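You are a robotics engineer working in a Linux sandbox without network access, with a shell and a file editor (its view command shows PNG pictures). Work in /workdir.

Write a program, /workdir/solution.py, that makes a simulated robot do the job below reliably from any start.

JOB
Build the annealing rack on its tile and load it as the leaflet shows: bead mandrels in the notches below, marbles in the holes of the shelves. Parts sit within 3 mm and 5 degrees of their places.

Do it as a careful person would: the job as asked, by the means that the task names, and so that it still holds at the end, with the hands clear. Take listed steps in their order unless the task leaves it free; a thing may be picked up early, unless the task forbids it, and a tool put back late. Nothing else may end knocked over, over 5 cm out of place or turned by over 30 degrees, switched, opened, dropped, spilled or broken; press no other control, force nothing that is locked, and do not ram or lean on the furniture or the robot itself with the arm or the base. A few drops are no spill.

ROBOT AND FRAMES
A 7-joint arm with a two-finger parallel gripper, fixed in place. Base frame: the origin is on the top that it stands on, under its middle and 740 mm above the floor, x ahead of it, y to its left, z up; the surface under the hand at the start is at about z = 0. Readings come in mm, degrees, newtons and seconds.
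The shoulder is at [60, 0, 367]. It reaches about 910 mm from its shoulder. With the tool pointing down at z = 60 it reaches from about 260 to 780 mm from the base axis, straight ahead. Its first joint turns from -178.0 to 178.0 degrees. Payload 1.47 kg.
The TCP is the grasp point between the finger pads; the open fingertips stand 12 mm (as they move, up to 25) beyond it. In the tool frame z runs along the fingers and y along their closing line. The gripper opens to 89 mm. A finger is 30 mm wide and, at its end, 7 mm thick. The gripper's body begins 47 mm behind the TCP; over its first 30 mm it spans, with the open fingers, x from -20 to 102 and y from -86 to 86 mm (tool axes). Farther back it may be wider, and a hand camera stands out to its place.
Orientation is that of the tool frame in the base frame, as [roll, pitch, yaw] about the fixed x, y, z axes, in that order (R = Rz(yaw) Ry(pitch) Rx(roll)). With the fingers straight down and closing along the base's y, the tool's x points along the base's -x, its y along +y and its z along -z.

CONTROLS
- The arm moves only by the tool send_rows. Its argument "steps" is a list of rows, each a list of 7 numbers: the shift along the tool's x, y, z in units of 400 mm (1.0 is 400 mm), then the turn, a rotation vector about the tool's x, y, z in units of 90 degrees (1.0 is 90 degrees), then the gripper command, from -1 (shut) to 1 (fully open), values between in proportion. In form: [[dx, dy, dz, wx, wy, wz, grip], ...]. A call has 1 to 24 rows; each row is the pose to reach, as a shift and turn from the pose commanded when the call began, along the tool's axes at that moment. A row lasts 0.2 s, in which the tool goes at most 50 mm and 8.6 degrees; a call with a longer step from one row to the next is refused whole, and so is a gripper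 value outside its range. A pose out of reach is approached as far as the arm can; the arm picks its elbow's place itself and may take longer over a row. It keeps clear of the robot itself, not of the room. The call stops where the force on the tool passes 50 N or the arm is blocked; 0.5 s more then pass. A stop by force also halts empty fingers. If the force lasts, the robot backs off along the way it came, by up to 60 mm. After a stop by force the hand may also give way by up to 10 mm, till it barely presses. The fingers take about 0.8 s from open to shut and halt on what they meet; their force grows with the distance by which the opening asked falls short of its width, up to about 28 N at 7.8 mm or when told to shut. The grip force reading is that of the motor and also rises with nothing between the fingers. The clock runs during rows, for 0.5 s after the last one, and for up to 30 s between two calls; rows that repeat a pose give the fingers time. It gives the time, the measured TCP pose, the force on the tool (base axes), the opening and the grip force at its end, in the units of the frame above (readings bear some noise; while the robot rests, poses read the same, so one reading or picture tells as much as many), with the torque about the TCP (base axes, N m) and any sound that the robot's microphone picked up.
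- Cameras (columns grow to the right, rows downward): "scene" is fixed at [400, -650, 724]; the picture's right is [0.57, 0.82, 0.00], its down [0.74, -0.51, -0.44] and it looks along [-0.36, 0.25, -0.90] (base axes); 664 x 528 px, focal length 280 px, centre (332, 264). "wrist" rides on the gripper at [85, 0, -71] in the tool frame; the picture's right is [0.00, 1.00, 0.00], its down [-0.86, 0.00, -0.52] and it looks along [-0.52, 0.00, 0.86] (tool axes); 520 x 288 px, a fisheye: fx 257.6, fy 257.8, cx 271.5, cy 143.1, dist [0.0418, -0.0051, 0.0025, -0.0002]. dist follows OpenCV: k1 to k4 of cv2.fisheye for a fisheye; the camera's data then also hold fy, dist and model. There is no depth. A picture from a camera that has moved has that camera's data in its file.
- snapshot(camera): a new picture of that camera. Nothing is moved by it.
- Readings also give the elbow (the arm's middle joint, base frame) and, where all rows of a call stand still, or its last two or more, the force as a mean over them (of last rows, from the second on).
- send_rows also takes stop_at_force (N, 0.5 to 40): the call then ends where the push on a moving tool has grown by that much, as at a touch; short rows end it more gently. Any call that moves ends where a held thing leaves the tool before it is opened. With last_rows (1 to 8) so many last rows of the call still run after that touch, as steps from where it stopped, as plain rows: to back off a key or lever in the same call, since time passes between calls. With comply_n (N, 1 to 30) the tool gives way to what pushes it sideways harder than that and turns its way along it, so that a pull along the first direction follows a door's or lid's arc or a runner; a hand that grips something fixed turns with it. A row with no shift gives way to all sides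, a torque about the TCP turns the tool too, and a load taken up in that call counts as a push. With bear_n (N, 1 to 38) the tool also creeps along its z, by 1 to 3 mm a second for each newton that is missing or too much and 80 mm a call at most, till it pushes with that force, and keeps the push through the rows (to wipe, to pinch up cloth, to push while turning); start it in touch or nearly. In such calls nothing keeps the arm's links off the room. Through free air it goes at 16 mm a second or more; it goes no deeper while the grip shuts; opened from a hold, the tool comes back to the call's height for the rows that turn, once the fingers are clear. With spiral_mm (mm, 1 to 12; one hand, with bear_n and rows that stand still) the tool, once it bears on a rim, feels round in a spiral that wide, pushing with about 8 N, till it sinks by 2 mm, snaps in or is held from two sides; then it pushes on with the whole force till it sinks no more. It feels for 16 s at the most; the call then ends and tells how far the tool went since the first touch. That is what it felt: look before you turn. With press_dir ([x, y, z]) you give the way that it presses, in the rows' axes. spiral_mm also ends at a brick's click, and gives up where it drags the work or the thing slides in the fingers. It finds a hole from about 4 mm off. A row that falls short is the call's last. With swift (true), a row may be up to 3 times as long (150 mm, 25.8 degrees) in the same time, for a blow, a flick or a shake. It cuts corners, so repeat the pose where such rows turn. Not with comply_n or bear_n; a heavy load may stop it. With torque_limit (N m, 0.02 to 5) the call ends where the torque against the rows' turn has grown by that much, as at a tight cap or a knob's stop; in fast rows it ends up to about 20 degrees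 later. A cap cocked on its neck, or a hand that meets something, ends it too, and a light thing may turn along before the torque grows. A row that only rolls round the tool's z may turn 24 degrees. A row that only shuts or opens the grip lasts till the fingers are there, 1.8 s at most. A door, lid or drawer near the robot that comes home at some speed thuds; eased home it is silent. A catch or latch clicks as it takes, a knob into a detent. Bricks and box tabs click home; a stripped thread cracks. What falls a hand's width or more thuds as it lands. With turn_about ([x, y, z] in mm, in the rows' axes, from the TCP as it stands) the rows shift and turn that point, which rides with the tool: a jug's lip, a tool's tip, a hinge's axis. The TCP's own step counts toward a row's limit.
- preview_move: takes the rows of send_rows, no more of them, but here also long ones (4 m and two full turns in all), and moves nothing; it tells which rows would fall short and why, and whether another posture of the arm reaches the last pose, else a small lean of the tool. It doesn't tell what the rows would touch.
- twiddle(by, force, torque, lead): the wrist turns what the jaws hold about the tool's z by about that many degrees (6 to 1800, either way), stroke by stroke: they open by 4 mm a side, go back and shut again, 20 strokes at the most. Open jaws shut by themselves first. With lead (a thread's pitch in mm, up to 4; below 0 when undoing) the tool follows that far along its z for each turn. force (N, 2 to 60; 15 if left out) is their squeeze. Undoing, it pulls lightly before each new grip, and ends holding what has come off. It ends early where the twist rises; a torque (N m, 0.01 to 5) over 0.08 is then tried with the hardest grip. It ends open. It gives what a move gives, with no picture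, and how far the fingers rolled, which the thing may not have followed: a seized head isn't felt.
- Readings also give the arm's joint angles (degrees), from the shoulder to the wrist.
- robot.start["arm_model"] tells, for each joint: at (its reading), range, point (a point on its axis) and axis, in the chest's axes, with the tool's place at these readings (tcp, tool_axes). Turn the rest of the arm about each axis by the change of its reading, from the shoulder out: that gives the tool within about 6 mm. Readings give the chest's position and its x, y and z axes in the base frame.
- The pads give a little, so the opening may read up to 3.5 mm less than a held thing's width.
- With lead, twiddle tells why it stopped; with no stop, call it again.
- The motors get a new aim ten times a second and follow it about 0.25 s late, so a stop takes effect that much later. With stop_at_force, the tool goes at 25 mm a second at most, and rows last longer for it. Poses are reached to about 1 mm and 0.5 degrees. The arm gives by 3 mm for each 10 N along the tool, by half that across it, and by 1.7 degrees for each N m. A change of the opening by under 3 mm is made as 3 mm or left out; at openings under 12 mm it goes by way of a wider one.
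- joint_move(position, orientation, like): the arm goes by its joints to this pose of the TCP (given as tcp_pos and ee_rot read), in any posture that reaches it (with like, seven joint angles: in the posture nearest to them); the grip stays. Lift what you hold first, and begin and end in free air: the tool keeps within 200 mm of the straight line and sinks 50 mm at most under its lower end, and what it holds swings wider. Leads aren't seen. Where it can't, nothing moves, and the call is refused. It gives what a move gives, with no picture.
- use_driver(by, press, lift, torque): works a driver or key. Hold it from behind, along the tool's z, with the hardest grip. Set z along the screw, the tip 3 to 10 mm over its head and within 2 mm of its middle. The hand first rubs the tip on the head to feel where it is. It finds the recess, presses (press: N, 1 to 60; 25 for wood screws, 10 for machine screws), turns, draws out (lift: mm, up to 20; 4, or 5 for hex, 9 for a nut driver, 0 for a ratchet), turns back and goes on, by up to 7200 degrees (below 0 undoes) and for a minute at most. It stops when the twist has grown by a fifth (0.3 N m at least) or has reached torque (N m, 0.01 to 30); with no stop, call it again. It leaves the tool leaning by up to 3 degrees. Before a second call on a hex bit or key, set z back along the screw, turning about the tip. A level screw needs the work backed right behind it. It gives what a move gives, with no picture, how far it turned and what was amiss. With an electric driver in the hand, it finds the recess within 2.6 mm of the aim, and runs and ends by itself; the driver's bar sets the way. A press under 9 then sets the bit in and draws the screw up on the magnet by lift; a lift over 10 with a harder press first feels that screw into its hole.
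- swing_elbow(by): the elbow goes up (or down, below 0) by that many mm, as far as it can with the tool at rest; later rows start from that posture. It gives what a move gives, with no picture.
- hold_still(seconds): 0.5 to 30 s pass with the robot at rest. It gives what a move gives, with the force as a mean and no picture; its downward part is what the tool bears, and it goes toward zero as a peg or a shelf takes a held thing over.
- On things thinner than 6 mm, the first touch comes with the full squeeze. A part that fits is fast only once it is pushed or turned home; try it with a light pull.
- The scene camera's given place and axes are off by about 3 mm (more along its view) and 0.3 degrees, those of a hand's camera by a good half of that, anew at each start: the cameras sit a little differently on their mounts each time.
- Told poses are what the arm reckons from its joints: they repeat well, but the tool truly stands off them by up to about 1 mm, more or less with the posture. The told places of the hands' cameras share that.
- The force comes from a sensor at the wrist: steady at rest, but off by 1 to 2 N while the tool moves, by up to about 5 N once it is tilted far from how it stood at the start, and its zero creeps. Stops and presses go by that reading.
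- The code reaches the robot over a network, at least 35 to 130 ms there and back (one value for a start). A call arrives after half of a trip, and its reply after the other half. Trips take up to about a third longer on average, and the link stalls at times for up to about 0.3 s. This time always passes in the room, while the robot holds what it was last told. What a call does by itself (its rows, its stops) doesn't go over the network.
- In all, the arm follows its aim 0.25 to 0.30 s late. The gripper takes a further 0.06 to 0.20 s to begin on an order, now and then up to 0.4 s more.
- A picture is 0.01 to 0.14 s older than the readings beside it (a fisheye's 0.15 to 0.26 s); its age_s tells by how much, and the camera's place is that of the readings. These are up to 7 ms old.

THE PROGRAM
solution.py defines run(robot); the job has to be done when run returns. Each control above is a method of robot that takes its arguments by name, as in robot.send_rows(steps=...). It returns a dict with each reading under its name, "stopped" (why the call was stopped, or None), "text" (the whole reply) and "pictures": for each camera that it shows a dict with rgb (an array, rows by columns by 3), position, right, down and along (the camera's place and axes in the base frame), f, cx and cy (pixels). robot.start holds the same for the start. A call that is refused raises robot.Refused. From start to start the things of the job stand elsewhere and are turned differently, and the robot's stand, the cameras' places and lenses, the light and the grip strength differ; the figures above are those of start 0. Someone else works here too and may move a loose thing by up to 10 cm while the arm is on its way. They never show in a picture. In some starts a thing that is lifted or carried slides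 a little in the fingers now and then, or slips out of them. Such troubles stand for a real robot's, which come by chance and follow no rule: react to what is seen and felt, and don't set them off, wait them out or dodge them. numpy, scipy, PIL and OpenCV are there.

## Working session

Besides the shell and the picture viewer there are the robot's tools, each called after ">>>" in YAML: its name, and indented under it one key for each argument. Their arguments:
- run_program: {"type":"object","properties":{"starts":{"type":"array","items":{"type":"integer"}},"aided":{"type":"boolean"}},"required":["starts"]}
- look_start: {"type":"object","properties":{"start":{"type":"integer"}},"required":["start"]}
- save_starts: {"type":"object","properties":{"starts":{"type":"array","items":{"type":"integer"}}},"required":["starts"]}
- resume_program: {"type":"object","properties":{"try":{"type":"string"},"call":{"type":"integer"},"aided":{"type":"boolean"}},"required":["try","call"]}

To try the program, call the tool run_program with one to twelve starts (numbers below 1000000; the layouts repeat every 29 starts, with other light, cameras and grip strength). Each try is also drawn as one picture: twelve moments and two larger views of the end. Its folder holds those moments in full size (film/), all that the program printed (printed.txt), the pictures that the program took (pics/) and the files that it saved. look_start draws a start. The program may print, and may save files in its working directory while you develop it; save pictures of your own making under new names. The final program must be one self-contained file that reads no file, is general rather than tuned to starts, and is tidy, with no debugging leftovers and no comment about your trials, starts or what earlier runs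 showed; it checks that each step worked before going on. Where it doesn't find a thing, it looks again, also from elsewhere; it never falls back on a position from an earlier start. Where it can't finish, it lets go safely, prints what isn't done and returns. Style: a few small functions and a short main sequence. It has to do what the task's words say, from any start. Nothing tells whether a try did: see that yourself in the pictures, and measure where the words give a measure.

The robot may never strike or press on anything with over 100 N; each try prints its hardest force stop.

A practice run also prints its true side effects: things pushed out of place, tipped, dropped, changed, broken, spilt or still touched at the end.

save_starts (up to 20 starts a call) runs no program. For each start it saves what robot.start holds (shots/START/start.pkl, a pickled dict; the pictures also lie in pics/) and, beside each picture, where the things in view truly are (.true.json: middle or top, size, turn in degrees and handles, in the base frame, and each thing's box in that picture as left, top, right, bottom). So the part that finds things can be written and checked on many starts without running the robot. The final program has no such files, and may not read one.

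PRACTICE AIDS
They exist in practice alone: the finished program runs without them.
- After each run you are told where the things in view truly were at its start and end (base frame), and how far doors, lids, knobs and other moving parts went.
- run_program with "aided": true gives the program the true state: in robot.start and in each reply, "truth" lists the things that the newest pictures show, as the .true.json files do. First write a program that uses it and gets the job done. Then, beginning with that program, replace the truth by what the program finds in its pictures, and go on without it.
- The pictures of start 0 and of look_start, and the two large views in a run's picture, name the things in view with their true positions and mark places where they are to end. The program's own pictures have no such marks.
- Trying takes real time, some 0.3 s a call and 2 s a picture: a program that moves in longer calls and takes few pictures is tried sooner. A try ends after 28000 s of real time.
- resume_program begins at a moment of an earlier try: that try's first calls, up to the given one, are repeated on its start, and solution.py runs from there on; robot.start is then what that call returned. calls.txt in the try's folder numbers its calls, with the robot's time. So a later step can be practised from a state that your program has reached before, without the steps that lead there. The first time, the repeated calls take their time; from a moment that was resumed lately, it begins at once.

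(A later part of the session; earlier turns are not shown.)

```bash
cd /workdir && cat src/c_vision.py | sed -n 12,330p
```

```text
    return matrix


def tones_of(rgb):
    """Log brightness, and log ratios of red and of blue to green."""
    red, green, blue = cv2.split(np.log(cv2.GaussianBlur(rgb.astype(np.float32), (0, 0), 1.0) + 2))
    return np.dstack([green - np.percentile(green, 85), red - green, blue - green])


class View:
    """A picture with its camera's pose and whatever of the hand it shows."""

    def __init__(self, picture, camera, hand=Body(), white=(0, 0, 0)):
        self.picture, self.camera = picture, camera
        self.focal, self.centre = (picture["f"], picture.get("fy", picture["f"])), (picture["cx"], picture["cy"])
        self.smooth = cv2.GaussianBlur(picture["rgb"].astype(np.float32), (0, 0), 0.7)
        self.tones = tones_of(picture["rgb"]) - np.float32(white)
        self.tones[(self.smooth > (248, 200, 160)).all(-1), 1:] = GLARE
        self.clear = np.zeros(self.smooth.shape[:2], np.uint8)
        self.clear[3:-3, 8:-8] = 1
        self.maps = {}
        self.mask(hand)

    @property
    def eye(self):
        return self.camera[:3, 3]

    def bend(self, angle):
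        """How far from the picture's centre a ray at this angle lands, in focal lengths."""
        if self.picture.get("model") == "fisheye":
            return angle * np.polyval([*self.picture["dist"][::-1], 1], angle * angle)
        return np.tan(angle)

    def project(self, points, camera=None):
        camera = self.camera if camera is None else camera
        local = (points - camera[:3, 3]) @ camera[:3, :3]
        radius = np.hypot(local[..., 0], local[..., 1]) + 1e-9
        bent = self.bend(np.minimum(np.arctan2(radius, local[..., 2]), 1.5))
        return local[..., :2] * (bent / radius)[..., None] * self.focal + self.centre

    def mask(self, body):
        """Leaves out the pixels that look at the body."""
        rows, columns = self.clear.shape
        flat = (grid(np.arange(rows), np.arange(columns))[:, ::-1] - self.centre) / self.focal
        angles = np.linspace(0, 1.5, 100)
        angle = np.interp(np.linalg.norm(flat, axis=1), self.bend(angles), angles)
        rays = self.camera[:3, :3] @ np.vstack([unit(flat).T * np.sin(angle), np.cos(angle)])
        for frame, half, _, _ in body.solids:
            eye, ways = apply(inv(frame), self.eye)[:, None], frame[:3, :3].T @ rays + 1e-9
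            ends = (-half[:, None] - eye) / ways, (half[:, None] - eye) / ways
            enter, leave = np.minimum(*ends).max(0), np.maximum(*ends).min(0)
            self.clear[((leave > enter) & (enter > 0)).reshape(rows, columns)] = 0

    def index(self, pixels):
        """Row and column of each pixel; all outside fall on the border."""
        rows, columns = self.clear.shape
        whole = np.rint(pixels).astype(int)
        return whole[..., 1].clip(0, rows - 1), whole[..., 0].clip(0, columns - 1)

    def colour_map(self, kind):
        """How well each pixel has the kind's colour, from 0 to 1."""
        if kind not in self.maps:
            light, red, blue = cv2.split(self.tones)
            margins = [np.minimum(tone - low, high - tone) / soft for tone, (low, high), soft in
                       zip((light, red, blue, red + blue), kind.colour, (0.2, 0.03, 0.03, 0.02))]
            self.maps[kind] = np.clip(np.min(margins, 0) + 0.5, 0, 1)
        return self.maps[kind]

    def edge_map(self):
        """For eight directions, how surely an edge runs that way near each pixel."""
        if "edges" not in self.maps:
            dy, dx = np.gradient(cv2.GaussianBlur(self.smooth, (0, 0), 0.6), axis=(0, 1))
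            total = (dx * dx + dy * dy).sum(-1)
            layers = []
            for angle in np.arange(8) * np.pi / 8:
                across = ((dy * np.cos(angle) - dx * np.sin(angle)) ** 2).sum(-1)
                sure = (across / (total + 1e-3)) ** 3 * across / (across + 25)
                layers.append(cv2.GaussianBlur(cv2.dilate(sure, np.ones((2, 2))), (0, 0), 1.0))
            self.maps["edges"] = np.dstack(layers)
        return self.maps["edges"]

    def sees(self, points, own, others):
        """Which points are in the picture and hidden neither by their own body nor by others."""
        steps = np.array([1.5, 3, 5, 8, 12, 16, 21, 27, 34, 42, 50, 60, 70, 82, 95])
        rays = points[:, None] + unit(self.eye - points)[:, None] * steps[:, None]
        return ((self.clear[self.index(self.project(points))] > 0)
                & (own.distance(rays, 2) > -0.3).all(1)
                & (others.distance(rays, 2) > np.minimum(steps / 8 - 0.5, 1.2)).all(1))

    def match(self, outline, frame, own, others, reach):
        """Finds the edge near each visible outline point, up to `reach` pixels off.

        Gives the points (in their own frame), the normals in the picture, the
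        pixels found and a weight that is near 0 where there is no edge."""
        points, facing = (a[0] for a in contour(outline, apply(inv(frame), self.eye)[None]))
        facing[facing] = self.sees(apply(frame, points[facing]), own.at(frame), others)
        points, tangents = points[facing], outline[facing, 1]
        pixels = self.project(apply(frame, points))
        normals = unit(self.project(apply(frame, points + 0.2 * tangents)) - pixels)[:, ::-1] * (1, -1)
        if not len(points):
            return points, normals, pixels, np.zeros(0)
        offsets = np.arange(-reach - 1, reach + 1.01, 0.5)
        lines = pixels[:, None] + normals[:, None] * offsets[:, None]
        along = normals[:, None, ::-1] * (1, -1)
        strips = [cv2.remap(self.smooth, np.float32(lines + s * along), None, cv2.INTER_CUBIC) for s in (-1, 0, 1)]
        profile = np.mean(strips, 0)
        slope = np.linalg.norm(profile[:, 2:] - profile[:, :-2], axis=-1)
        left, middle, right = slope[:, :-2], slope[:, 1:-1], slope[:, 2:]
        offsets = offsets[2:-2] + 0.25 * (left - right) / np.minimum(left - 2 * middle + right, -1e-6)
        sure = np.where((middle >= left) & (middle > right), middle ** 2 / (middle ** 2 + 30), 0)
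        best = np.argmax(sure * middle ** 0.25 / (1 + (offsets / reach) ** 2), axis=1)
        chosen = np.arange(len(points)), best
        found = pixels + normals * np.clip(offsets[chosen], -reach, reach)[:, None]
        return points, normals, found, sure[chosen]


def adjust(misses, weights, values, slack, scale):
    """Robust least squares on `misses(values)`, each value held near 0 by its slack."""
    for _ in range(4):
        miss = misses(values)
        slopes = np.transpose([(misses(values + 0.01 * step) - miss) / 0.01 for step in np.eye(len(values))])
        weighted = slopes.T * weights / (1 + (miss / scale) ** 2) ** 2 / max(scale, 1.0) ** 2
        values = values - np.linalg.solve(weighted @ slopes + np.diag(slack ** -2.0),
                                          weighted @ miss + values / slack ** 2)
    return values


def fit(outline, own, guess, views, others, slack, about=None, reaches=(6, 4, 2.5, 1.5)):
    """Moves an outline onto the edges in the views; gives its pose and the share that matched.

    `slack` tells how far it may shift along, and turn about, the axes of the
    frame `about` (its own if left out). With six more figures the cameras may
    move alike on their mount, and stay so."""
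    slack, about = np.array(slack, float), guess if about is None else about
    values, cameras = 0 * slack, [view.camera for view in views]

    def placed(values):
        mount = pose(values[6:9], values[9:]) if len(values) > 6 else pose()
        return about @ pose(values[:3], values[3:6]) @ inv(about) @ guess, [camera @ mount for camera in cameras]

    def misses(values):
        frame, moved = placed(values)
        return np.concatenate([((view.project(apply(frame, points), camera) - found) * normals).sum(1)
                               for view, camera, (points, normals, found, _) in zip(views, moved, matches)])

    frame = guess
    for reach in reaches:
        matches = [view.match(outline, frame, own, others, reach) for view in views]
        weights = np.concatenate([match[3] for match in matches])
        values = adjust(misses, weights, values, slack, reach / 2)
        frame, moved = placed(values)
        for view, camera in zip(views, moved):
            view.camera = camera
    return frame, (weights * np.exp(-misses(values) ** 2 / 1.5)).sum() / (len(weights) + 4)


def colour_share(kind, poses, views):
    """For each pose, how much of the thing's core has its colour in the views."""
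    points = spread(poses, kind.core)
    hits, seen = 0, 0.5
    for view in views:
        index = view.index(view.project(points))
        hits = hits + (view.colour_map(kind)[index] * view.clear[index]).sum(1)
        seen = seen + view.clear[index].sum(1)
    return hits / seen


def edge_share(kind, poses, views, samples):
    """For each pose, how much of the thing's outline lies on edges in the views."""
    outline = np.random.default_rng(0).permutation(kind.outline)[:samples]
    turns = poses[:, :3, :3].transpose(0, 2, 1)
    tangents = outline[:, 1] @ turns
    hits, seen = 0, samples / 10
    for view in views:
        points, facing = contour(outline, (turns @ (view.eye - poses[:, :3, 3])[..., None])[..., 0])
        points = points @ turns + poses[:, None, :3, 3]
        pixels = view.project(points)
        way = view.project(points + tangents) - pixels
        direction = np.rint(np.arctan2(way[..., 1], way[..., 0]) * 8 / np.pi).astype(int) % 8
        index = view.index(pixels)
        facing = facing * view.clear[index]
        hits = hits + (view.edge_map()[(*index, direction)] * facing).sum(1)
        seen = seen + facing.sum(1)
    return hits / seen


def likeness(kind, poses, views):
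    return edge_share(kind, poses, views, 100) * colour_share(kind, poses, views)


def climb(kind, start, views):
    """Improves a rough pose by trying ever smaller changes."""
    random = np.random.default_rng(0)
    swing = 400 / max(np.abs(kind.outline[:, 0]).max(), 30)
    for size in (1, 1, 0.6, 0.6, 0.35, 0.2):
        steps = random.normal(size=(100, 6)) * (random.random((100, 6)) < 0.6) * size
        steps[0] = 0
        poses = np.tile(start, (len(steps), 1, 1))
        poses[:, :3, :3] = Rotation.from_rotvec(steps[:, 3:] * swing, degrees=True).as_matrix() @ start[:3, :3]
        poses[:, :3, 3] += steps[:, :3] * (3, 3, 5)
        start = poses[likeness(kind, poses, views).argmax()]
    return start


def distinct(poses, scores, count, apart):
    """The best poses that are at least `apart` from each other."""
    chosen = []
    while len(chosen) < count and scores.max(initial=0) > 0:
        chosen.append(poses[scores.argmax()])
        scores = np.where(np.linalg.norm(poses[:, :3, 3] - chosen[-1][:3, 3], axis=1) < apart, 0, scores)
    return chosen


def best_of(kind, poses, views, count, apart):
    """Sifts many poses by colour first and then, ever more closely, by edges."""
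    def in_batches(measure, *options):
        return np.concatenate([np.zeros(0)] + [measure(kind, poses[i:i + 1000], views, *options)
                                               for i in range(0, len(poses), 1000)])

    colours = in_batches(colour_share)
    poses = poses[colours > max(0.3, 0.55 * colours.max(initial=0))]
    poses = poses[np.argsort(-in_batches(edge_share, 24))[:3000]]
    return distinct(poses, in_batches(likeness), count, apart)


def relief(ground):
    """A function that gives the height of the ground under any places."""
    step, low = 4, np.array([-640, -440])
    heights = np.zeros((320, 220))

    def cells(places):
        index = np.rint((places[..., :2] - low) / step).astype(int).clip(0, np.array(heights.shape) - 1)
        return index[..., 0], index[..., 1]

    tops = ground.skin(3)
    np.maximum.at(heights, cells(tops), tops[:, 2])
    return lambda places: heights[cells(places)]


def telling_places(kind, views, height, walls):
    """The places on the table over which the kind's colour shows, with edges near by."""
    places = grid(np.arange(-500, 501, 5), np.arange(-285, 301, 5), [0.0])
    places = places[walls.distance(places + 20 * Z) > 8]
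    columns = places[:, None] + (height(places)[:, None] + np.arange(2, 45, 8))[..., None] * Z
    hits, seen = 0, 0.3
    for view in views:
        index = view.index(view.project(columns))
        busy = cv2.dilate(view.edge_map().max(-1), np.ones((17, 17))) > 0.35
        hits = hits + (cv2.blur(view.colour_map(kind), (5, 5)) * busy * view.clear)[index]
        seen = seen + view.clear[index]
    return places[(hits / seen).max(1) > 0.45]


def candidates(kind, views, ground, walls):
    """Rough poses in which a thing of this kind may lie on the ground, clear of the walls."""
    height = relief(ground)
    places = telling_places(kind, views, height, walls)
    skin, poses = kind.body.skin(8), []
    for posture in kind.postures:
        points = apply(posture, skin)
        points = points[np.argsort(points[:, 2])[:len(points) // 2:1 + len(points) // 60]]
        batch = np.tile(posture, (len(places), 1, 1))
        batch[:, :3, 3] = places + (height(places[:, None] + points) - points[:, 2]).max(1)[:, None] * Z
        poses.append(batch)
    return best_of(kind, np.concatenate(poses), views, 20, 14)


def contrast(tones):
    tones = np.float32(tones * (1, 2, 2))
    return np.clip(cv2.GaussianBlur(tones, (0, 0), 1.5) - cv2.GaussianBlur(tones, (0, 0), 10), -0.4, 0.4)


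def kit_pattern(span):
    """The tones of the packed kit on its table, from above."""
    layers = [(MAT, (-0.8, -0.06, 0.16)), (HOLDERS, (-0.3, 0.2, -0.28)), (TILE, (0, 0, 0))]
    layers += [(kind.body.at(home), tone) for kind, tone in
               ((SHELF, (0, 0, 0)), (MARBLE, (0, -0.35, 0)), (MANDREL, (0, -0.2, 0.5))) for home in kind.homes]
    pattern = np.tile(np.float32([0, -0.06, 0.11]), (len(span), len(span), 1))
    for body, tone in layers:
        pattern[body.distance(grid(span, span, (12, 22, 32))).reshape(len(span), len(span), 3).min(-1) < 1] = tone
    return pattern


def from_above(views, span):
    """The contrasts in the views, laid together on a plane just over the table."""
    plane, scene = grid(span, span, [22.0]).reshape(len(span), len(span), 3), 0
    for view in views:
        index = view.index(view.project(plane))
        scene = scene + contrast(np.maximum(view.tones[index], (-1.2, -1, -1))) * view.clear[index][..., None]
    return np.float32(scene + np.random.default_rng(0).normal(0, 0.02, scene.shape))


def kit_in(views):
    """The kit's rough pose in the views' frame, by its pattern of colours."""
    span = np.arange(-1100, 1101, 5)
    scene, pattern = from_above(views, span), contrast(kit_pattern(np.arange(-400, 401, 5)))
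    best, middle = (-1, None), len(pattern) // 2
    for yaw in np.arange(0, 360, 2.5):
        turned = cv2.warpAffine(pattern, cv2.getRotationMatrix2D((middle, middle), yaw, 1), pattern.shape[:2])
        _, score, _, (column, row) = cv2.minMaxLoc(cv2.matchTemplate(scene, turned, cv2.TM_CCORR_NORMED))
        if score > best[0]:
            best = score, pose((span[row + middle], span[column + middle], 0), Z * yaw)
    return best[1]


def leaflet_in(views):
    """The pose of the leaflet, which stands behind the mat."""
    places = grid(np.arange(-200, 201, 6), np.arange(104, 260, 4), [6.0])
    poses = np.tile(LEAFLET.postures, (len(places), 1, 1))
    poses[:, :3, 3] = np.repeat(places, len(LEAFLET.postures), 0)
    fits = [fit(LEAFLET.outline, Body(), guess, views, FIXTURES, (8, 3, 4, 0.3, 2, 1))
            for guess in best_of(LEAFLET, poses, views, 6, 8)]
    return max(fits, key=lambda found: found[1], default=(None, 0))
```

```bash
cd /workdir && cat src/d_arm.py src/e_bench.py
```

```text
# ---------------------------------------------------------------- the arm

OPEN = 89
FOREARM = 58                  # how far its axis keeps from things
JOINT_EASE = np.array([1, 1, 0.16, 1, 1, 1, 1])
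TUCKED = (-15, 0, 85)         # joints 2 to 4 when the hand is high over the table
LOW_AIR = box((-2000, 2000), (-2000, 2000), (-2000, 73))      # where unseen parts may stand
LIFTS = (0, 20, 40, 65, 90, 120, 160, 220)
SLANTS = (0, 0.3, -0.3)       # how far the hand goes outward for each mm that it rises
WRISTS = ((0, 50), (0, -30), (70, 40), (-70, 40))


class Trouble(Exception):
    """A step that did not work."""


class NoWay(Trouble):
    """A pose that the arm cannot get to."""


def reading_pose(reading):
    matrix = pose(reading["tcp_pos"])
    matrix[:3, :3] = Rotation.from_euler("xyz", reading["ee_rot"], degrees=True).as_matrix()
    return matrix


class Kinematics:
    """The arm's joints, from the model that the robot gives (base frame)."""

    def __init__(self, start):
        model = start["arm_model"]
        chest = np.eye(4)
        chest[:3, :3] = np.transpose(start["chest axes"])
        chest[:3, 3] = start["chest position"]
        self.at = np.array(model["at"])
        self.low, self.high = np.array(model["range"], float).T
        self.low[3], self.high[3] = 19, 180       # the elbow neither stretched nor folded
        self.points = apply(chest, model["point"])
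        self.axes = unit(np.array(model["axis"]) @ chest[:3, :3].T)
        self.tool = reading_pose(start)

    def forward(self, joints):
        """The tool's pose, and a point on and the direction of each axis."""
        chain, points, axes = np.eye(4), [], []
        for point, axis, angle in zip(self.points, self.axes, joints - self.at):
            points.append(apply(chain, point))
            axes.append(chain[:3, :3] @ axis)
            link = turn(axis, angle)
            link[:3, 3] = point - link[:3, :3] @ point
            chain = chain @ link
        return chain @ self.tool, np.array(points), np.array(axes)

    def solve(self, target, joints, spare):
        """The joints nearest to the given ones that reach the target, `spare` off their stops, or None."""
        low, high = self.low + spare, self.high - spare
        joints = np.clip(joints, low, high)
        for _ in range(30):
            tool, points, axes = self.forward(joints)
            miss = np.r_[target[:3, 3] - tool[:3, 3], 4 * turn_of(target @ inv(tool))]
            if np.linalg.norm(miss) < 0.5:
                return joints
            rates = np.vstack([np.cross(axes, tool[:3, 3] - points).T * np.pi / 180, axes.T * 4])
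            ease = JOINT_EASE
            for _ in range(2):
                step = ease * (rates.T @ np.linalg.solve(rates * ease @ rates.T + 0.02 * np.eye(6), miss))
                ease = ease * np.where(step > 0, joints < high, joints > low)
            joints = np.clip(joints + step * min(1, 20 / np.abs(step).max()), low, high)
        return None

    def postures(self, target, spare):
        """Elbow-up postures that reach the target, the plainest first."""
        wrist = apply(target, (0, 0, -247)) - self.points[0]
        heading = np.degrees(np.arctan2(wrist[1], wrist[0]))
        side = target[:3, 0] + target[:3, 2] * target[2, 0]
        roll = heading - np.degrees(np.arctan2(side[1], side[0]))
        for twist, bend in WRISTS if np.linalg.norm(wrist) < 735 else ():
            joints = self.solve(target, [heading, 15, 0, 115, twist, bend, (roll - twist + 180) % 360 - 180], spare)
            if joints is not None and abs(joints[2]) < 45 and abs(joints[4] - twist) < 70:
                yield joints


class Arm:
    """The robot, moved and read in the kit's frame."""

    def __init__(self, robot):
        self.robot, self.reading = robot, robot.start
        self.kinematics = Kinematics(robot.start)
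        self.aim, self.opening = reading_pose(robot.start), OPEN
        self.kit, self.mount, self.white = pose(), pose(), np.zeros(3)

    @property
    def hand(self):
        return inv(self.kit) @ reading_pose(self.reading)

    @property
    def gap(self):
        return self.reading["finger_gap"]

    @property
    def force(self):
        return self.reading["force"] @ self.kit[:3, :3]

    def row(self, shift=0 * X, twist=0 * X):
        return [*map(float, shift / 400), *map(float, twist / 90), 2 * float(self.opening) / OPEN - 1]

    def jaws(self, opening):
        self.opening = min(opening, OPEN)
        self.reading = self.robot.send_rows(steps=[self.row()])

    def move(self, target, step=35, **options):
        """Goes straight to the target; tells whether nothing stopped it."""
        change = inv(self.aim) @ self.kit @ target
        shift, twist = change[:3, 3], turn_of(change)
        count = int(np.clip(np.ceil(max(np.linalg.norm(shift) / step, np.linalg.norm(twist) / 6)), 1, 24))
        rows = [self.row(shift * k / count, twist * k / count) for k in range(1, count + 1)]
        self.reading = self.robot.send_rows(steps=rows, **options)
        share = 1.0
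        if self.reading["stopped"]:
            share = np.clip(apply(inv(self.aim), self.reading["tcp_pos"]) @ shift / (shift @ shift + 1e-6), 0, 1)
        self.aim = self.aim @ pose(shift * share, twist * share)
        if "the measured one" in self.reading["text"]:
            self.aim = reading_pose(self.reading)
        return not self.reading["stopped"]

    def rise(self, level):
        self.move(raised(self.hand, max(0, level - self.hand[2, 3])))

    def follow(self, joints, hands, world, spare):
        """The joints after straight moves through these poses, or None if the arm would swing or touch."""
        for first, last in zip(hands, hands[1:]):
            change = inv(first) @ last
            for share in np.linspace(0, 1, 1 + int(np.ceil(np.linalg.norm(change[:3, 3]) / 45)))[1:]:
                before, hand = joints, first @ pose(change[:3, 3] * share, turn_of(change) * share)
                joints = self.kinematics.solve(self.kit @ hand, joints, spare)
                if joints is None or np.abs(joints - before).max() > 25 or not self.has_room(joints, world):
                    return None
        return joints

    def posture(self, hands, world, spare=8):
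        """The joints at the last of these poses, if one posture leads through all, else None."""
        for joints in self.kinematics.postures(self.kit @ hands[0], spare):
            if self.has_room(joints, world) and (joints := self.follow(joints, hands, world, spare)) is not None:
                return joints
        return None

    def has_room(self, joints, world):
        """Whether the forearm keeps off the world and the wall."""
        points = apply(inv(self.kit), self.kinematics.forward(joints)[1])
        return (world + WALL).distance(np.linspace(points[3], points[5], 8), 99).min() > FOREARM

    def hands_between(self, first, last):
        postures = np.linspace(first, last, 6 + int(np.abs(last - first).max() / 4))
        return postures, inv(self.kit) @ np.array([self.kinematics.forward(joints)[0] for joints in postures])

    def room(self, hands, load, world):
        """How far the hand and its load keep from the world and the wall in these poses."""
        return (world + WALL).distance(spread(hands, sum(hand_body(self.gap), load).skin(16))).min()

    def clear_way(self, first, last, load, world):
        """Whether hand, load and forearm keep well off the world from one posture to another."""
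        postures, hands = self.hands_between(first, last)
        return (self.room(hands, load, world + LOW_AIR) > 22
                and all(self.has_room(joints, world) for joints in postures))

    def route(self, target, onward, load, world, tucked):
        """A pose over the hand, one over the target, and postures that lead clear from one to the other."""
        outward = unit((self.hand - inv(self.kit))[:3, 3] * (1, 1, 0))
        for slant, lift in itertools.product(SLANTS, LIFTS):
            level = min(self.hand[2, 3], target[2, 3]) + lift
            start = pose((Z + slant * outward) * max(0, level - self.hand[2, 3])) @ self.hand
            end = raised(target, max(0, level - target[2, 3]))
            if slant and self.room(np.linspace(self.hand, start, 12)[1:], load, world) < 2:
                continue
            way = [self.follow(np.array(self.reading["joint angles"]), [self.hand, start], world, spare=4),
                   self.posture([*onward, target, end], world, spare=5)]
            if way[0] is None or way[1] is None:
                continue
            if tucked:
                way[1:1] = [np.r_[joints[0], TUCKED, joints[4:]] for joints in way]
            if all(self.clear_way(*leg, load, world) for leg in zip(way, way[1:])):
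                return start, end, way
        raise NoWay("there is no clear way")

    def swing(self, first, last):
        """Goes by the joints from one posture to another, in pieces if that is a wide arc or is refused."""
        _, hands = self.hands_between(first, last)
        places = hands[:, :3, 3]
        strays = np.linalg.norm(places - np.linspace(places[0], places[-1], len(places)), axis=1)
        if strays.max() < 150 and places[:, 2].min() > places[[0, -1], 2].min() - 35:
            try:
                return self.joint_move(self.kit @ hands[-1], last)
            except self.robot.Refused as refusal:
                if np.abs(last - first).max() < 40:
                    raise NoWay(str(refusal)) from refusal
        self.swing(first, (first + last) / 2)
        self.swing((first + last) / 2, last)

    def joint_move(self, aim, joints):
        angles = Rotation.from_matrix(aim[:3, :3]).as_euler("xyz", degrees=True)
        self.reading = self.robot.joint_move(
            position=aim[:3, 3].tolist(), orientation=angles.tolist(), like=joints.tolist())
        self.aim = reading_pose(self.reading) if self.reading["stopped"] else aim
        if self.reading["stopped"]:
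            raise Trouble("stopped on the way")

    def travel(self, target, world, load=Body(), onward=(), tucked=False):
        """Goes up, across and down to the target, in a posture that leads on to the `onward` poses."""
        try:
            start, end, way = self.route(target, onward, load, world, tucked)
            if start[2, 3] > self.hand[2, 3] + 1 and not self.move(start):
                raise Trouble("stopped on the way up")
            for leg in zip(way, way[1:]):
                self.swing(*leg)
            if end[2, 3] > target[2, 3] + 1 and not self.move(target, 15, stop_at_force=8):
                raise Trouble("stopped on the way down")
        except NoWay:
            if tucked:
                raise
            self.travel(target, world, load, onward, tucked=True)

    def shoot(self, camera="wrist"):
        """A picture at rest, with the hand's pose in the base frame and its opening."""
        self.reading = self.robot.hold_still(seconds=0.5)
        picture = self.robot.snapshot(camera=camera)["pictures"][camera]
        return picture, reading_pose(self.reading), self.gap

    def view(self, shot, shade=0):
        picture, hand, gap = shot
        camera = inv(self.kit) @ camera_pose(picture) @ self.mount
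        return View(picture, camera, sum(hand_body(gap), Body()).at(inv(self.kit) @ hand), self.white + shade)


# ---------------------------------------------------------------- what is where

SURE = 0.55                   # the score at which a thing needs no further search
LIKELY = 0.38                 # the least score of a thing that a search finds
SEEN = 0.3                    # the same for a look at a place where it is expected
SHADE = (-0.35, 0.03, -0.03)  # under the hand things look darker and warmer
KIT_SLACK = (5, 5, 0.05, 0.02, 0.02, 1)
MOUNT_SLACK = (2, 2, 4, 0.3, 0.3, 0.3)
AROUND = np.array([0 * X, 2.5 * X, -2.5 * X, 2.5 * Y, -2.5 * Y])
WIDE = np.vstack([AROUND, 2.4 * AROUND[1:], 4 * AROUND[1:]])
TOURS = (                     # the camera's place and heading for each picture
    [((x, -160, 300), -90) for x in (190, 0, -190)] + [((x, 80, 300), 90) for x in (-190, 0, 190)],
    [((x, y, 290), 0) for x, y in ((330, -170), (330, 20), (60, 30), (60, -170))]
    + [((x, y, 290), 180) for x, y in ((-60, -170), (-60, 30), (-330, 20), (-330, -170))])


@dataclass(eq=False)
class Part:
    kind: Kind
    pose: np.ndarray          # None while it is lost
    staged: bool = False      # whether the robot has set it down before
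    doubted: bool = False     # whether it has to be searched for afresh

    @property
    def body(self):
        return Body() if self.pose is None else self.kind.body.at(self.pose)

    @property
    def placed(self):
        return any(self.sits_at(goal) for goal in self.kind.goals)

    @property
    def loose(self):
        return self.pose is not None and not self.placed

    @property
    def stray(self):
        """Whether it lies on the rack, but not in a place of its own."""
        return self.loose and RACK.distance(self.body.skin(8)).min() < -2

    def sits_at(self, place):
        if self.pose is None or (np.abs(inv(place) @ self.pose)[:3, 3] > self.kind.leeway).any():
            return False
        return self.turned_as(place, 4.5)

    def turned_as(self, frame, tolerance):
        turns = inv(tidied(self.kind, self.pose)) @ frame @ self.kind.symmetries
        return np.trace(turns[:, :3, :3], axis1=1, axis2=2).max() > 1 + 2 * np.cos(np.radians(tolerance))


def tidied(kind, frame):
    """The same pose, with a round thing's meaningless roll set to a plain value."""
    axis = frame[:3, 2] * np.sign(frame[2, 2] + 1e-9)
    if kind is MARBLE:
        return pose(frame[:3, 3])
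    if kind.symmetries is not ROUND:
        return frame
    heading = np.degrees(np.arctan2(axis[1], axis[0])) if axis[2] < 0.97 else 0
    return swung(pose(frame[:3, 3], Z * heading), Z, axis)


def settled(kind, frame, ground):
    """The pose, levelled and set on what bears it if it is nearly so; a round thing keeps its roll."""
    axes = tidied(kind, frame)[:3, :3].T
    upmost = max([*axes, *-axes], key=lambda axis: axis[2])
    level, tilt = swung(frame, upmost, Z), angle_between(upmost, Z)
    for place in kind.homes + kind.goals:
        if Part(kind, frame).sits_at(place):
            return raised(level, place[2, 3] - level[2, 3])
    skin = apply(level, kind.body.skin(4))
    gaps = ground.distance(skin[skin[:, 2] < skin[:, 2].min() + 1])
    gap, flat = gaps.min(), np.ptp(gaps) < 1.5
    before, after = (ground.distance(skin - drop * Z).min() for drop in (0, gap))
    borne = abs(gap) < 6 and after > max(-2, min(before, 0) - 0.7)
    return raised(level, -gap) if borne and tilt < (20 if flat else 8) else frame


def colour_seen(kind, frame, views, others):
    """The share of the thing's visible core that has its colour."""
    core = apply(frame, kind.core)
    colours = np.concatenate([view.colour_map(kind)[view.index(view.project(core))][view.sees(core, Body(), others)]
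                              for view in views])
    return colours.sum() / (len(colours) + 0.5)


def locate(kind, guess, views, others, slack=(4, 4, 4, 8, 8, 8), shifts=(0 * X,)):
    """The thing's pose near the guess, tried with each shift, and a score of how surely it is there."""
    about = pose(guess[:3, 3])
    fits = [fit(kind.outline, kind.body, pose(shift) @ guess, views, others, slack, about) for shift in shifts]
    scored = [(frame, share * colour_seen(kind, frame, views, others)) for frame, share in fits]
    return max(scored, key=lambda found: found[1] - 0.004 * np.linalg.norm((found[0] - guess)[:3, 3]))


def oddness(kind, frame, others):
    """How far the pose is from one in which a thing can lie: sunk into the ground, afloat or on its teeth."""
    skin = apply(frame, kind.body.skin(6))
    upturned = kind is REST and frame[2, 1] < -0.7
    return max(0, -(TABLE + MAT).distance(skin).min(), others.distance(skin).min()) + 20 * upturned


def overlaps(kind, frame, body):
    return body.distance(apply(frame, np.vstack([0 * X, kind.core, kind.body.skin(8)]))).min() < -4


def in_the_way(kind, frame, body):
    """Whether the body lies over a part in this pose."""
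    return body.distance(spread(np.array([raised(frame, h) for h in (12, 24, 40)]), kind.body.skin(6))).min() < -0.5


class Bench:
    """What the robot knows of the things on the table."""

    def __init__(self, arm):
        self.arm = arm
        self.parts = [Part(kind, home) for kind in PARTS for home in kind.homes]
        self.walls = union(LEAFLET.body.at(pose((x, 150, 6), X * 60)) for x in (-200, 200))
        self.tried = []           # poses of the hand in which a grip went wrong or a push was made

    def world(self, *without):
        return FIXTURES + self.walls + union(part.body for part in self.parts if part not in without)

    def misgivings(self, hands):
        """For each pose of the hand, the cost of trying the like again."""
        return sum((4 * (np.abs((hands - tried) * (40, 40, 40, 1)).max((1, 2)) < 8) for tried in self.tried),
                   np.zeros(len(hands)))

    def tour(self, stations):
        """Takes a picture from each station that the arm can get to."""
        shots = []
        for place, heading in stations:
            hand = hand_pose(place, heading, 25) @ pose((-85, 0, 71))
            if self.arm.posture([hand, raised(hand, max(0, 250 - hand[2, 3]))], self.world()) is not None:
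                with contextlib.suppress(NoWay):
                    self.arm.travel(hand, self.world())
                    shots.append(self.arm.shoot())
        return shots

    def views(self, shots, shade=0):
        views = [self.arm.view(shot, shade) for shot in shots]
        for view in views:
            view.mask(self.walls)
        return views

    def look_at(self, part, guess, slack):
        """The part's pose near the guess, from one picture in the shade of the hand, or None."""
        others = self.world(part)
        frame, score = locate(part.kind, guess, self.views([self.arm.shoot()], SHADE), others, slack, WIDE)
        return settled(part.kind, frame, others) if score > SEEN else None

    def get_bearings(self):
        """Finds the kit, the camera's true seat, the leaflet and then the parts."""
        arm, prior = self.arm, self.walls
        arm.rise(400)
        shots = [arm.shoot("scene"), arm.shoot()]
        for stations in TOURS:
            arm.kit = arm.kit @ kit_in([arm.view(shot) for shot in shots])
            self.walls = prior + ROBOT_STAND.at(inv(arm.kit))
            shots += self.tour(stations)
            if shots[2:] and self.calibrate(shots[2:]):
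                break
        else:
            raise Trouble("the kit was not found")
        leaflet, share = leaflet_in([arm.view(shot) for shot in shots[2:]])
        self.walls = (LEAFLET.body.at(leaflet) if share > 0.5 else prior) + ROBOT_STAND.at(inv(arm.kit))
        self.take_stock(self.views(shots[2:]))

    def calibrate(self, shots):
        """Sets the kit's pose, the camera's seat and the tile's colour; tells whether the kit fits."""
        arm = self.arm
        arm.kit = arm.kit @ kit_in([arm.view(shot) for shot in shots])
        views = [arm.view(shot) for shot in shots]
        told, parts = views[0].camera, union(part.body for part in self.parts)
        frame, share = fit(KIT_OUTLINE, FIXTURES, pose(), views, parts, KIT_SLACK + MOUNT_SLACK,
                           reaches=(9, 7, 6, 4, 2.5, 1.5, 1.5))
        if share < 0.55:
            return False
        arm.kit, arm.mount = arm.kit @ frame, inv(told) @ views[0].camera
        tile = apply(frame, grid(np.linspace(-70, 70, 8), (-20, 0, 20), [TILE_TOP]))
        samples = np.vstack([np.dstack([view.smooth, view.tones])[view.index(view.project(tile))]
                             [view.sees(tile, Body(), Body())] for view in views])
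        arm.white = np.median(samples[samples[:, 0] <= max(np.percentile(samples[:, 0], 25), 240), 3:], 0)
        return True

    def survey(self):
        """Looks the table over, closely at doubted parts, and from other sides if a part is not found."""
        shots = self.tour([((*part.pose[:2, 3], 250), heading)
                           for part in self.parts if part.doubted for heading in (-150, -30, 90)])
        for stations in TOURS:
            shots += self.tour(stations)
            if not shots:
                self.arm.rise(250)
                raise Trouble("there was no way to look around")
            self.take_stock(self.views(shots))
            if all(part.pose is not None for part in self.parts):
                break

    def built_in(self, part):
        """Whether the part is in its place and all under shelves, which hide it and keep it there."""
        shelves = union(other.body for other in self.parts if other.kind is SHELF and other.placed)
        overhead = part.body.skin(8) * (1, 1, 0) + SHELF.goals[0][2, 3] * Z
        return part.placed and part.pose[2, 3] < 70 and shelves.distance(overhead).max() < 20

    def take_stock(self, views):
        """Checks each part where it was last seen, and searches for those that are not surely there."""
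        hints = {kind: kind.homes + kind.goals for kind in PARTS}
        built = [(part.kind, part.pose) for part in self.parts if part.placed and not part.doubted]
        for part in self.parts:
            if part.pose is not None and not self.built_in(part):
                hints[part.kind].append(part.pose)
                frame, score = locate(part.kind, part.pose, views, self.world(part))
                sure = not part.doubted and score > (SEEN if part.placed else SURE)
                part.pose = settled(part.kind, tidied(part.kind, frame), self.world(part)) if sure else None
            part.doubted = False
        for kind in PARTS:
            for frame in self.search(kind, views, hints[kind]) if self.lost(kind) else []:
                self.admit(kind, frame)
        for kind, frame in built:
            if in_the_way(kind, frame, union(part.body for part in self.parts if part.stray)):
                self.admit(kind, frame)

    def lost(self, kind):
        return [part for part in self.parts if part.kind is kind and part.pose is None]

    def admit(self, kind, frame):
        """Takes this to be the pose of a lost part, unless another part is there."""
        if self.lost(kind) and not overlaps(kind, frame, union(part.body for part in self.parts)):
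            self.lost(kind)[0].pose = frame

    def search(self, kind, views, hints):
        """All poses in which a thing of this kind shows, the surest first."""
        others = self.world()
        ground = FIXTURES + union(part.body for part in self.parts if part.placed)
        guesses = [tidied(kind, climb(kind, rough, views)) for rough in candidates(kind, views, ground, self.walls)]
        if kind is REST:
            guesses += [guess @ turn(X, 180) for guess in guesses]
        found = []
        for guess in guesses + hints:
            fitted, score = locate(kind, guess, views, others)
            frame = settled(kind, tidied(kind, fitted), others)
            score -= 0.03 * oddness(kind, fitted, others)
            if score > LIKELY and FIXTURES.distance(frame[:3, 3]) > 3:
                found.append((score, frame))
        return [frame for _, frame in sorted(found, key=lambda pair: -pair[0])]
```

```bash
cd /workdir && cat src/f_plan.py src/g_job.py
```

```text
# ---------------------------------------------------------------- planning

HOVER = 55                    # from here the hand looks at a part before taking it
STROKE = 28                   # how far a part is pushed when there is no room to grip it
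FINGERTIPS = box((-15, 15), (-9, 9), (0, 25)).skin(5)
SNUG = 6                      # the least by which the jaws open wider than a part


@dataclass(eq=False)
class Move:
    """How a part gets from one pose to another."""
    part: Part
    grip: Grip
    source: np.ndarray
    target: np.ndarray
    cost: float
    held: np.ndarray = None   # the part's pose in the hand, once it is lifted


def backed(hand, distance):
    """The hand drawn back as nearly upward as it can go between its fingers."""
    across = hand[:3, 1]
    return pose(unit(Z - across * across[2]) * distance) @ hand


def clearances(hand, gap, others):
    """How far the fingers, and the rest of the hand, keep from other things on their way in."""
    hands = np.array([backed(hand, distance) for distance in (0, 12, 30)])
    return [others.distance(spread(hands, points), far).min() for points, far in zip(hand_skin(gap), (10, 20))]


def hover_over(hand, others):
    """The nearest pose over the hand's in which the jaws have room to be open."""
    hovers = [backed(hand, HOVER + more) for more in (0, 20, 45, 75)]
    return next((hover for hover in hovers if min(clearances(hover, OPEN, others)) > 8), hovers[-1])


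def crowding(hand, width, others):
    """The cost of gripping this near to other things."""
    fingers, rest = clearances(hand, min(width + SNUG, OPEN), others)
    fingers = min(fingers, others.distance(apply(hand, hand_skin(width)[0]), 10).min())
    if fingers < 0.6 or rest < 4:
        return np.inf
    return 7 / (fingers + 0.5) - 0.6 + 30 / rest - 1.5


def opening_for(hand, width, others):
    """The widest fair opening for which the fingers have room."""
    narrow = clearances(hand, min(width + SNUG, OPEN), others)[0]
    for margin in (18, 14, 10):
        fingers, rest = clearances(hand, min(width + margin, OPEN), others)
        if fingers > min(narrow - 0.7, margin / 3) and rest > 4:
            return width + margin
    return width + SNUG


def awkwardness(arm, hands):
    """The cost of leaning the hand, of tipping its jaws and of winding the wrist."""
    lean = np.degrees(np.arccos(np.clip(-hands[:, 2, 2], -1, 1)))
    outward = unit((hands[:, :3, 3] - inv(arm.kit)[:3, 3]) * (1, 1, 0))
    winding = 1 - (unit(hands[:, :3, 0] * (1, 1, 0)) * outward).sum(1)
    return np.where(lean > 66, np.inf, (lean / 18) ** 2 + 8 * hands[:, 2, 1] ** 2 + 0.3 * winding ** 2)


def strain(joints):
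    """The cost of twisting the upper arm and the forearm, and of folding the elbow."""
    return (joints[2] / 25) ** 2 + (joints[4] / 60) ** 2 + (max(joints[3] - 150, 0) / 10) ** 2


def effort(arm, hand, others):
    """The cost of stretching to this pose and of drawing back from it; endless if the arm cannot."""
    drawn = arm.posture([backed(hand, distance) for distance in (0, 60, 130)], others)
    return np.inf if drawn is None else strain(drawn) + (max(42 - arm.posture([hand], others)[3], 0) / 6) ** 2


def best_stance(bench, frames, grip, others, limit):
    """Of these poses of a part, the one that the hand holds most easily, and its cost if under the limit."""
    hands, best = frames @ grip.hand, None
    costs = awkwardness(bench.arm, hands) + bench.misgivings(hands)
    for i in np.argsort(costs):
        if costs[i] > limit - 0.2:
            break
        cost = costs[i] + crowding(hands[i], grip.width, others)
        if cost < limit and (cost := cost + effort(bench.arm, hands[i], others)) < limit:
            best, limit = frames[i], cost
    return best, limit


def plan(bench, part, targets, steepest, ignored=None):
    """The easiest move of the part to one of the targets, or None."""
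    kind, others = part.kind, bench.world(part, ignored)
    parts = union(other.body for other in bench.parts if other not in (part, ignored))
    targets = [target for target in targets if not in_the_way(kind, target, parts)]
    if not targets or in_the_way(kind, part.pose, parts):
        return None
    sources = part.pose @ np.array(kind.symmetries)
    targets = np.array([target @ symmetry for target in targets for symmetry in kind.symmetries])
    best, limit = None, 40
    for grip in sorted(kind.grips, key=lambda grip: grip.cost):
        usable = targets[(targets @ grip.hand)[:, 2, 2] < -np.cos(np.radians(steepest))]
        least = grip.cost + awkwardness(bench.arm, usable @ grip.hand).min(initial=np.inf)
        source, taking = best_stance(bench, sources, grip, others, limit - least) if least < limit else (None, 0)
        if source is not None:
            target, putting = best_stance(bench, usable, grip, others, limit - grip.cost - taking)
            if target is not None:
                limit = grip.cost + taking + putting
                best = Move(part, grip, source, target, limit)
    return best


def free_places(bench, part, stands):
    """Poses at a few roomy places on the mat or beside it, well within reach, for setting the part down."""
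    skin, base = part.kind.body.skin(8), inv(bench.arm.kit)[:3, 3]
    floors = [apply(stand, skin)[:, 2].min() for stand in stands]
    frames = np.array([
        pose((x, y, MAT_TOP * (abs(x) < 310) - floor), Z * np.degrees(np.arctan2(y - base[1], x - base[0]))) @ stand
        for x, y in grid(np.arange(-440, 441, 20), np.arange(-170, 71, 20)) for stand, floor in zip(stands, floors)])
    points = spread(frames, skin)
    others = TILE + HOLDERS + bench.walls + union(other.body for other in bench.parts)
    rim = np.abs(box((-310, 310), (-220, 100), (-99, 999)).distance(points, 99)).min(1)
    room = np.min([others.distance(points).min(1), bench.walls.distance(points + 70 * Z).min(1), rim * 0.7], 0)
    ease = 1 - np.abs(np.linalg.norm(frames[:, :3, 3] - base, axis=1) - 450) / 400
    places = distinct(frames, np.where(room > 10, room * ease, 0), 5, 60)
    return [frame for frame in frames[room > 10] if any((frame[:2, 3] == place[:2, 3]).all() for place in places)]


def set_aside(bench, part, ignored=None):
    """A move that sets the part down on a free place, as handily turned as can be, or else in its holder."""
    moves = []
    for stands in part.kind.stands:
        if move := plan(bench, part, free_places(bench, part, stands), 66, ignored):
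            if move.cost < 20 or part.staged:
                return move
            moves.append(move)
    return min(moves, key=lambda move: move.cost) if moves else plan(bench, part, part.kind.homes, 32, ignored)


def behind(part, way, side, heading, lean):
    """The pose of the shut hand just behind the part, for a push along `way`; None if it would miss the part."""
    floor = apply(part.pose, part.kind.body.skin(12))[:, 2].min()
    spot = (part.pose[:3, 3] + np.cross(Z, way) * side) * (1, 1, 0) + Z * (floor + 5)
    hand = grip(pose(spot, Z * heading), 0, lean, corner_depth(lean, 0)).hand
    backs = np.arange(130)
    gaps = part.body.distance(apply(hand, FINGERTIPS) - way * backs[:, None, None]).min(1)
    return pose(-way * backs[gaps < 3].max()) @ hand if gaps.min() < -2.5 else None


def push_paths(part, way):
    """Paths on which the shut hand comes down behind the part, pushes it along `way` and leaves it again."""
    for side, heading, lean in itertools.product((0, 22, -22, 33, -33), range(0, 360, 15), (0, 20, -20, 40, -40)):
        start, end = (behind(part, way, side, heading, angle) for angle in (lean, lean / 2))
        if start is not None and end is not None:
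            end = pose(way * (STROKE + 3)) @ end
            before, after = start @ pose(-Z * 70), end @ pose(-Z * 70)
            yield np.array([raised(before, 70), before, start, end, after, raised(after, 70)])


def push_cost(bench, path, others):
    hands = np.concatenate([np.linspace(first, last, 3) for first, last in zip(path, path[1:])])
    fingers, rest = (others.distance(spread(hands, points), 20).min() for points in hand_skin(0))
    joints = bench.arm.posture(path, others) if fingers > 2 and rest > 5 else None
    return np.inf if joints is None else 10 / fingers + 30 / rest + strain(joints) + bench.misgivings(path).sum()


def push_ways(bench, part):
    """Directions to push the part in: first those after which it can be gripped, then the roomiest."""
    kind, others, ways = part.kind, bench.world(part), []
    for way in np.array(spins(Z, 30))[:, :3, 0]:
        target = pose(way * STROKE) @ part.pose
        skin = apply(target, kind.body.skin(6))
        if others.distance(skin).min() > -8 and TABLE.distance(target[:3, 3] * (1.1, 1.1, 0)) < 0.1:
            frames = target @ kind.symmetries
            costs = [grip.cost + best_stance(bench, frames, grip, others, 25)[1] for grip in kind.grips]
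            ways.append((min(*costs, 25), -others.distance(skin).mean(), way))
    return [way for *_, way in sorted(ways, key=lambda entry: entry[:2])]


def plan_push(bench, part):
    """The path of a push that makes room for gripping the part, or None."""
    others = bench.world(part)
    for way in push_ways(bench, part):
        paths = [(push_cost(bench, path, others), path) for path in push_paths(part, way)]
        cost, path = min(paths, key=lambda pair: pair[0], default=(np.inf, None))
        if cost < 20:
            return path
    return None


def clear_away(bench, part):
    """A move that sets the part aside, or first what lies on it."""
    for other in bench.parts:
        higher = other.pose is not None and other.pose[2, 3] > part.pose[2, 3]
        if higher and in_the_way(part.kind, part.pose, other.body):
            return clear_away(bench, other)
    return set_aside(bench, part)


def neighbours(bench, part, *places):
    """The few parts nearest to the part or to the places; for a stray part, also those of the rack."""
    points = [frame[:3, 3] for frame in (part.pose, *places)]
    nearness = {other: other.body.distance(points, 110).min() for other in bench.parts
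                if other is not part and (other.loose or part.stray)}
    return [other for other in sorted(nearness, key=nearness.get)[:5] if nearness[other] < 110]


def next_move(bench, parts, kind, goal):
    """The move of one of these parts that fills the goal, else one that helps toward this, or None."""
    moves = [move for part in parts if part.kind is kind and (move := plan(bench, part, [goal], 32))]
    if moves:
        return min(moves, key=lambda move: move.cost)
    for part in parts:
        for other in [] if part.stray else neighbours(bench, part, goal):
            if plan(bench, part, [goal], 32, other) and (move := clear_away(bench, other)):
                return move
        if move := set_aside(bench, part):
            return move
    for part in parts:
        for other in neighbours(bench, part):
            if set_aside(bench, part, other) and (move := clear_away(bench, other)):
                return move
    return None


# ---------------------------------------------------------------- the job

SLIDES = np.arange(0, 16, 1.5)        # how far a held part may have slid
FINE = (4, 2.5, 1.5)                  # the reaches of a fit that starts from a good guess
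HELD_SLACK = (0.2, 0.2, 0.7, 0.5, 1.5, 0.5)
TILE_SLACK = (1, 1, 0.7, 0.05, 0.05, 0.3)
MOST_MOVES, MOST_SETBACKS = 70, 16


def take(bench, move):
    """Looks at the part from close by, grips it and lifts it."""
    arm, part, grip = bench.arm, move.part, move.grip
    others, hand = bench.world(part), move.source @ grip.hand
    arm.travel(hover_over(hand, others), bench.world(), onward=[hand])
    frame = bench.look_at(part, move.source, (4, 4, 1, 3, 3, 6))
    if frame is None:
        raise Trouble(f"the {part.kind.name} is not where it was")
    move.source = part.pose = frame
    hand = move.source @ grip.hand
    if min(clearances(hand, min(grip.width + SNUG, OPEN), others)) < -1:
        raise Trouble(f"the {part.kind.name} is nearer to something than it seemed")
    arm.jaws(opening_for(hand, grip.width, others))
    if arm.move(backed(hand, 40), 10, stop_at_force=6):
        arm.move(hand, 3, stop_at_force=5)
    offset = (inv(arm.hand) @ hand)[:3, 3]
    if np.linalg.norm(offset) > 2.5:
        raise Trouble(f"the fingers met something at the {part.kind.name}")
    arm.jaws(0)
    check_hold(arm, move)
    move.held = pose(offset * (1, 0, 1)) @ inv(grip.hand)
    lifted = arm.move(raised(hand, 25), 8, stop_at_force=14)
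    check_hold(arm, move)
    if not lifted:
        raise Trouble(f"the {part.kind.name} is caught on something")


def check_hold(arm, move):
    if not -5 < arm.gap - move.grip.width < 3:
        raise Trouble(f"the {move.part.kind.name} is not well in the fingers")


def in_hand(move, hand, views, others):
    """The pose of the held part, which may have slid between the fingers, down as it was then or is now."""
    kind, expected = move.part.kind, hand @ move.held
    downs = [unit(-frame[2, :3] * (1, 0, 1)) for frame in (move.source @ move.grip.hand, hand)]
    ways = unit(np.linspace(*downs[::-1], 1 + int(angle_between(*downs) / 28)))
    guesses = [hand @ pose(way * slide) @ move.held for way in ways for slide in SLIDES]
    fits = [fit(kind.outline, kind.body, guess, views, others, HELD_SLACK, hand @ pose(Z * 15), FINE)
            for guess in guesses]
    return max(fits, key=lambda found: found[1] - 0.008 * np.linalg.norm((found[0] - expected)[:3, 3]))[0]


def sight(bench, move):
    """Measures the part in the hand and the tile in one picture; gives the hand's pose for the target."""
    arm, kind = bench.arm, move.part.kind
    views = bench.views([arm.shoot()])
    check_hold(arm, move)
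    frame = in_hand(move, arm.hand, views, bench.world(move.part))
    move.held = inv(arm.hand) @ frame
    parts = union(part.body for part in bench.parts if part is not move.part) + kind.body.at(frame)
    tile, share = fit(TILE_OUTLINE, TILE, pose(), views, parts, TILE_SLACK, reaches=FINE)
    on_rack = TILE.distance(move.target[:3, 3], 99) < 80 and share > 0.6
    return (tile if on_rack else pose()) @ move.target @ inv(move.held)


def lower(arm, hand, start):
    """Lowers the hand till its load bears, giving way to pushes from the side; tells how high it stayed."""
    arm.move(raised(hand, start), 4, stop_at_force=4)
    weight = arm.force
    arm.move(raised(hand, -SLIDES[-1] - 4), 1.5, stop_at_force=3)
    for _ in range(20):
        push, height = arm.force - weight, arm.hand[2, 3] - hand[2, 3]
        if push[2] > (4 if height < 2 else 9) or height < -SLIDES[-1] - 3 or arm.gap < 3:
            break
        arm.move(pose((*np.clip(push[:2] * 0.4, -0.8, 0.8), -1.2)) @ inv(arm.kit) @ arm.aim)
    return arm.hand[2, 3] - hand[2, 3]


def put(bench, move):
    """Carries the part over its target, lines it up by sight, lowers it home and lets go."""
    arm, part, kind = bench.arm, move.part, move.part.kind
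    others, above, hand = bench.world(part), kind.sink + 18, move.target @ inv(move.held)
    arm.travel(raised(hand, above), others, kind.body.at(move.held), [hand])
    for attempt, aside in enumerate(AROUND * 0.7):
        hand = pose(aside) @ sight(bench, move)
        height = lower(arm, hand, kind.sink + 5)
        check_hold(arm, move)
        if height < 3.5 or (attempt and height < kind.sink / 2):      # from half way in, it drops home
            break
        arm.move(raised(hand, above), 8)
    else:
        raise Trouble(f"the {kind.name} does not go in")
    part.pose, part.staged = move.target, True
    let_go(bench, move)
    frame = bench.look_at(part, move.target, (3, 3, 1, 3, 3, 3))
    if frame is None:
        raise Trouble(f"the {kind.name} did not stay where it was put")
    part.pose = frame


def let_go(bench, move):
    """Opens as far as there is room, draws back and opens fully."""
    arm, hand, others = bench.arm, inv(bench.arm.kit) @ bench.arm.aim, bench.world(move.part)
    if arm.opening == 0:
        arm.jaws(opening_for(hand, max(arm.gap, move.grip.width), others))
    move.held = None
    arm.move(hover_over(hand, others), 10, stop_at_force=15)
    arm.jaws(OPEN)


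def nudge(bench, parts):
    """Pushes one of these parts, which no grip can get at, a little way with the shut fingers."""
    arm = bench.arm
    for part in parts:
        part.doubted = True
        if (path := plan_push(bench, part)) is not None:
            bench.tried.append(path[2])
            arm.travel(path[0], bench.world(), onward=path[:0:-1])
            arm.jaws(0)
            if arm.move(path[1], 8, stop_at_force=4) and arm.move(path[2], 3, stop_at_force=4):
                arm.move(path[3], 1.5, stop_at_force=4)
            back = arm.hand @ pose(-Z * 70)
            for hand in (back, raised(back, 70)):
                arm.move(hand, 10, stop_at_force=15)
            arm.jaws(OPEN)
            return


def take_back(bench, move):
    """Sets a part that is still in the fingers down where it came from, or else where it is."""
    arm, kind, hand = bench.arm, move.part.kind, move.source @ inv(move.held)
    arm.jaws(0)
    if arm.gap < 3:
        return
    if np.linalg.norm((arm.hand - hand)[:2, 3]) > 10:
        arm.move(raised(arm.hand, 25), 8, stop_at_force=15)
        try:
            arm.travel(raised(hand, 35), bench.world(move.part), kind.body.at(move.held), [hand])
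        except Trouble:
            hand = raised(arm.hand, -apply(arm.hand @ move.held, kind.body.skin(8))[:, 2].min())
    lower(arm, hand, 25)


def carry_out(bench, move):
    """Makes the move; if it goes wrong, the hand ends empty and clear."""
    try:
        take(bench, move)
        put(bench, move)
    except Trouble:
        move.part.doubted = True
        bench.tried += [frame @ move.grip.hand for frame in (move.source, move.target)]
        if move.held is not None:
            take_back(bench, move)
        let_go(bench, move)
        raise


def open_goals(bench):
    """The places in the rack that are still empty, in the leaflet's order."""
    return [(kind, goal) for kind in PARTS for goal in kind.goals
            if not any(part.kind is kind and part.sits_at(goal) for part in bench.parts)]


def advance(bench):
    """Makes the next move toward filling the first empty place; what has fallen on the rack goes first."""
    kind, goal = open_goals(bench)[0]
    loose = [part for part in bench.parts if part.loose]
    parts = [part for part in loose if part.stray] or [part for part in loose if part.kind is kind]
    if not parts:
        raise Trouble(f"no {kind.name} is in sight")
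    if (move := next_move(bench, parts, kind, goal)) is None:
        nudge(bench, parts)
        raise Trouble(f"there was no room to grip the {parts[0].kind.name}")
    carry_out(bench, move)


def build(bench):
    """Fills the rack; looks it all over after each setback, before the shelves go on and at the end."""
    setbacks, stale = 0, False
    for _ in range(MOST_MOVES):
        try:
            if stale or len(open_goals(bench)) in (0, len(SHELF.goals + MARBLE.goals)):
                bench.survey()
            if not open_goals(bench) or setbacks >= MOST_SETBACKS:
                return
            advance(bench)
            stale = False
        except Trouble as trouble:
            print("Setback:", trouble)
            setbacks, stale = setbacks + 1, True


def run(robot):
    bench = Bench(Arm(robot))
    try:
        bench.get_bearings()
    except Trouble as trouble:
        print("Nothing is built:", trouble)
        return
    build(bench)
    missing = [kind.name for kind, _ in open_goals(bench)]
    print("Not in place: " + ", ".join(missing) if missing else "The rack is built and loaded.")
```

```bash
cd /workdir && rm -rf src_028 && cp -r src src_028 && cp solution.py v/solution_028.py
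```

```text
(no output)
```

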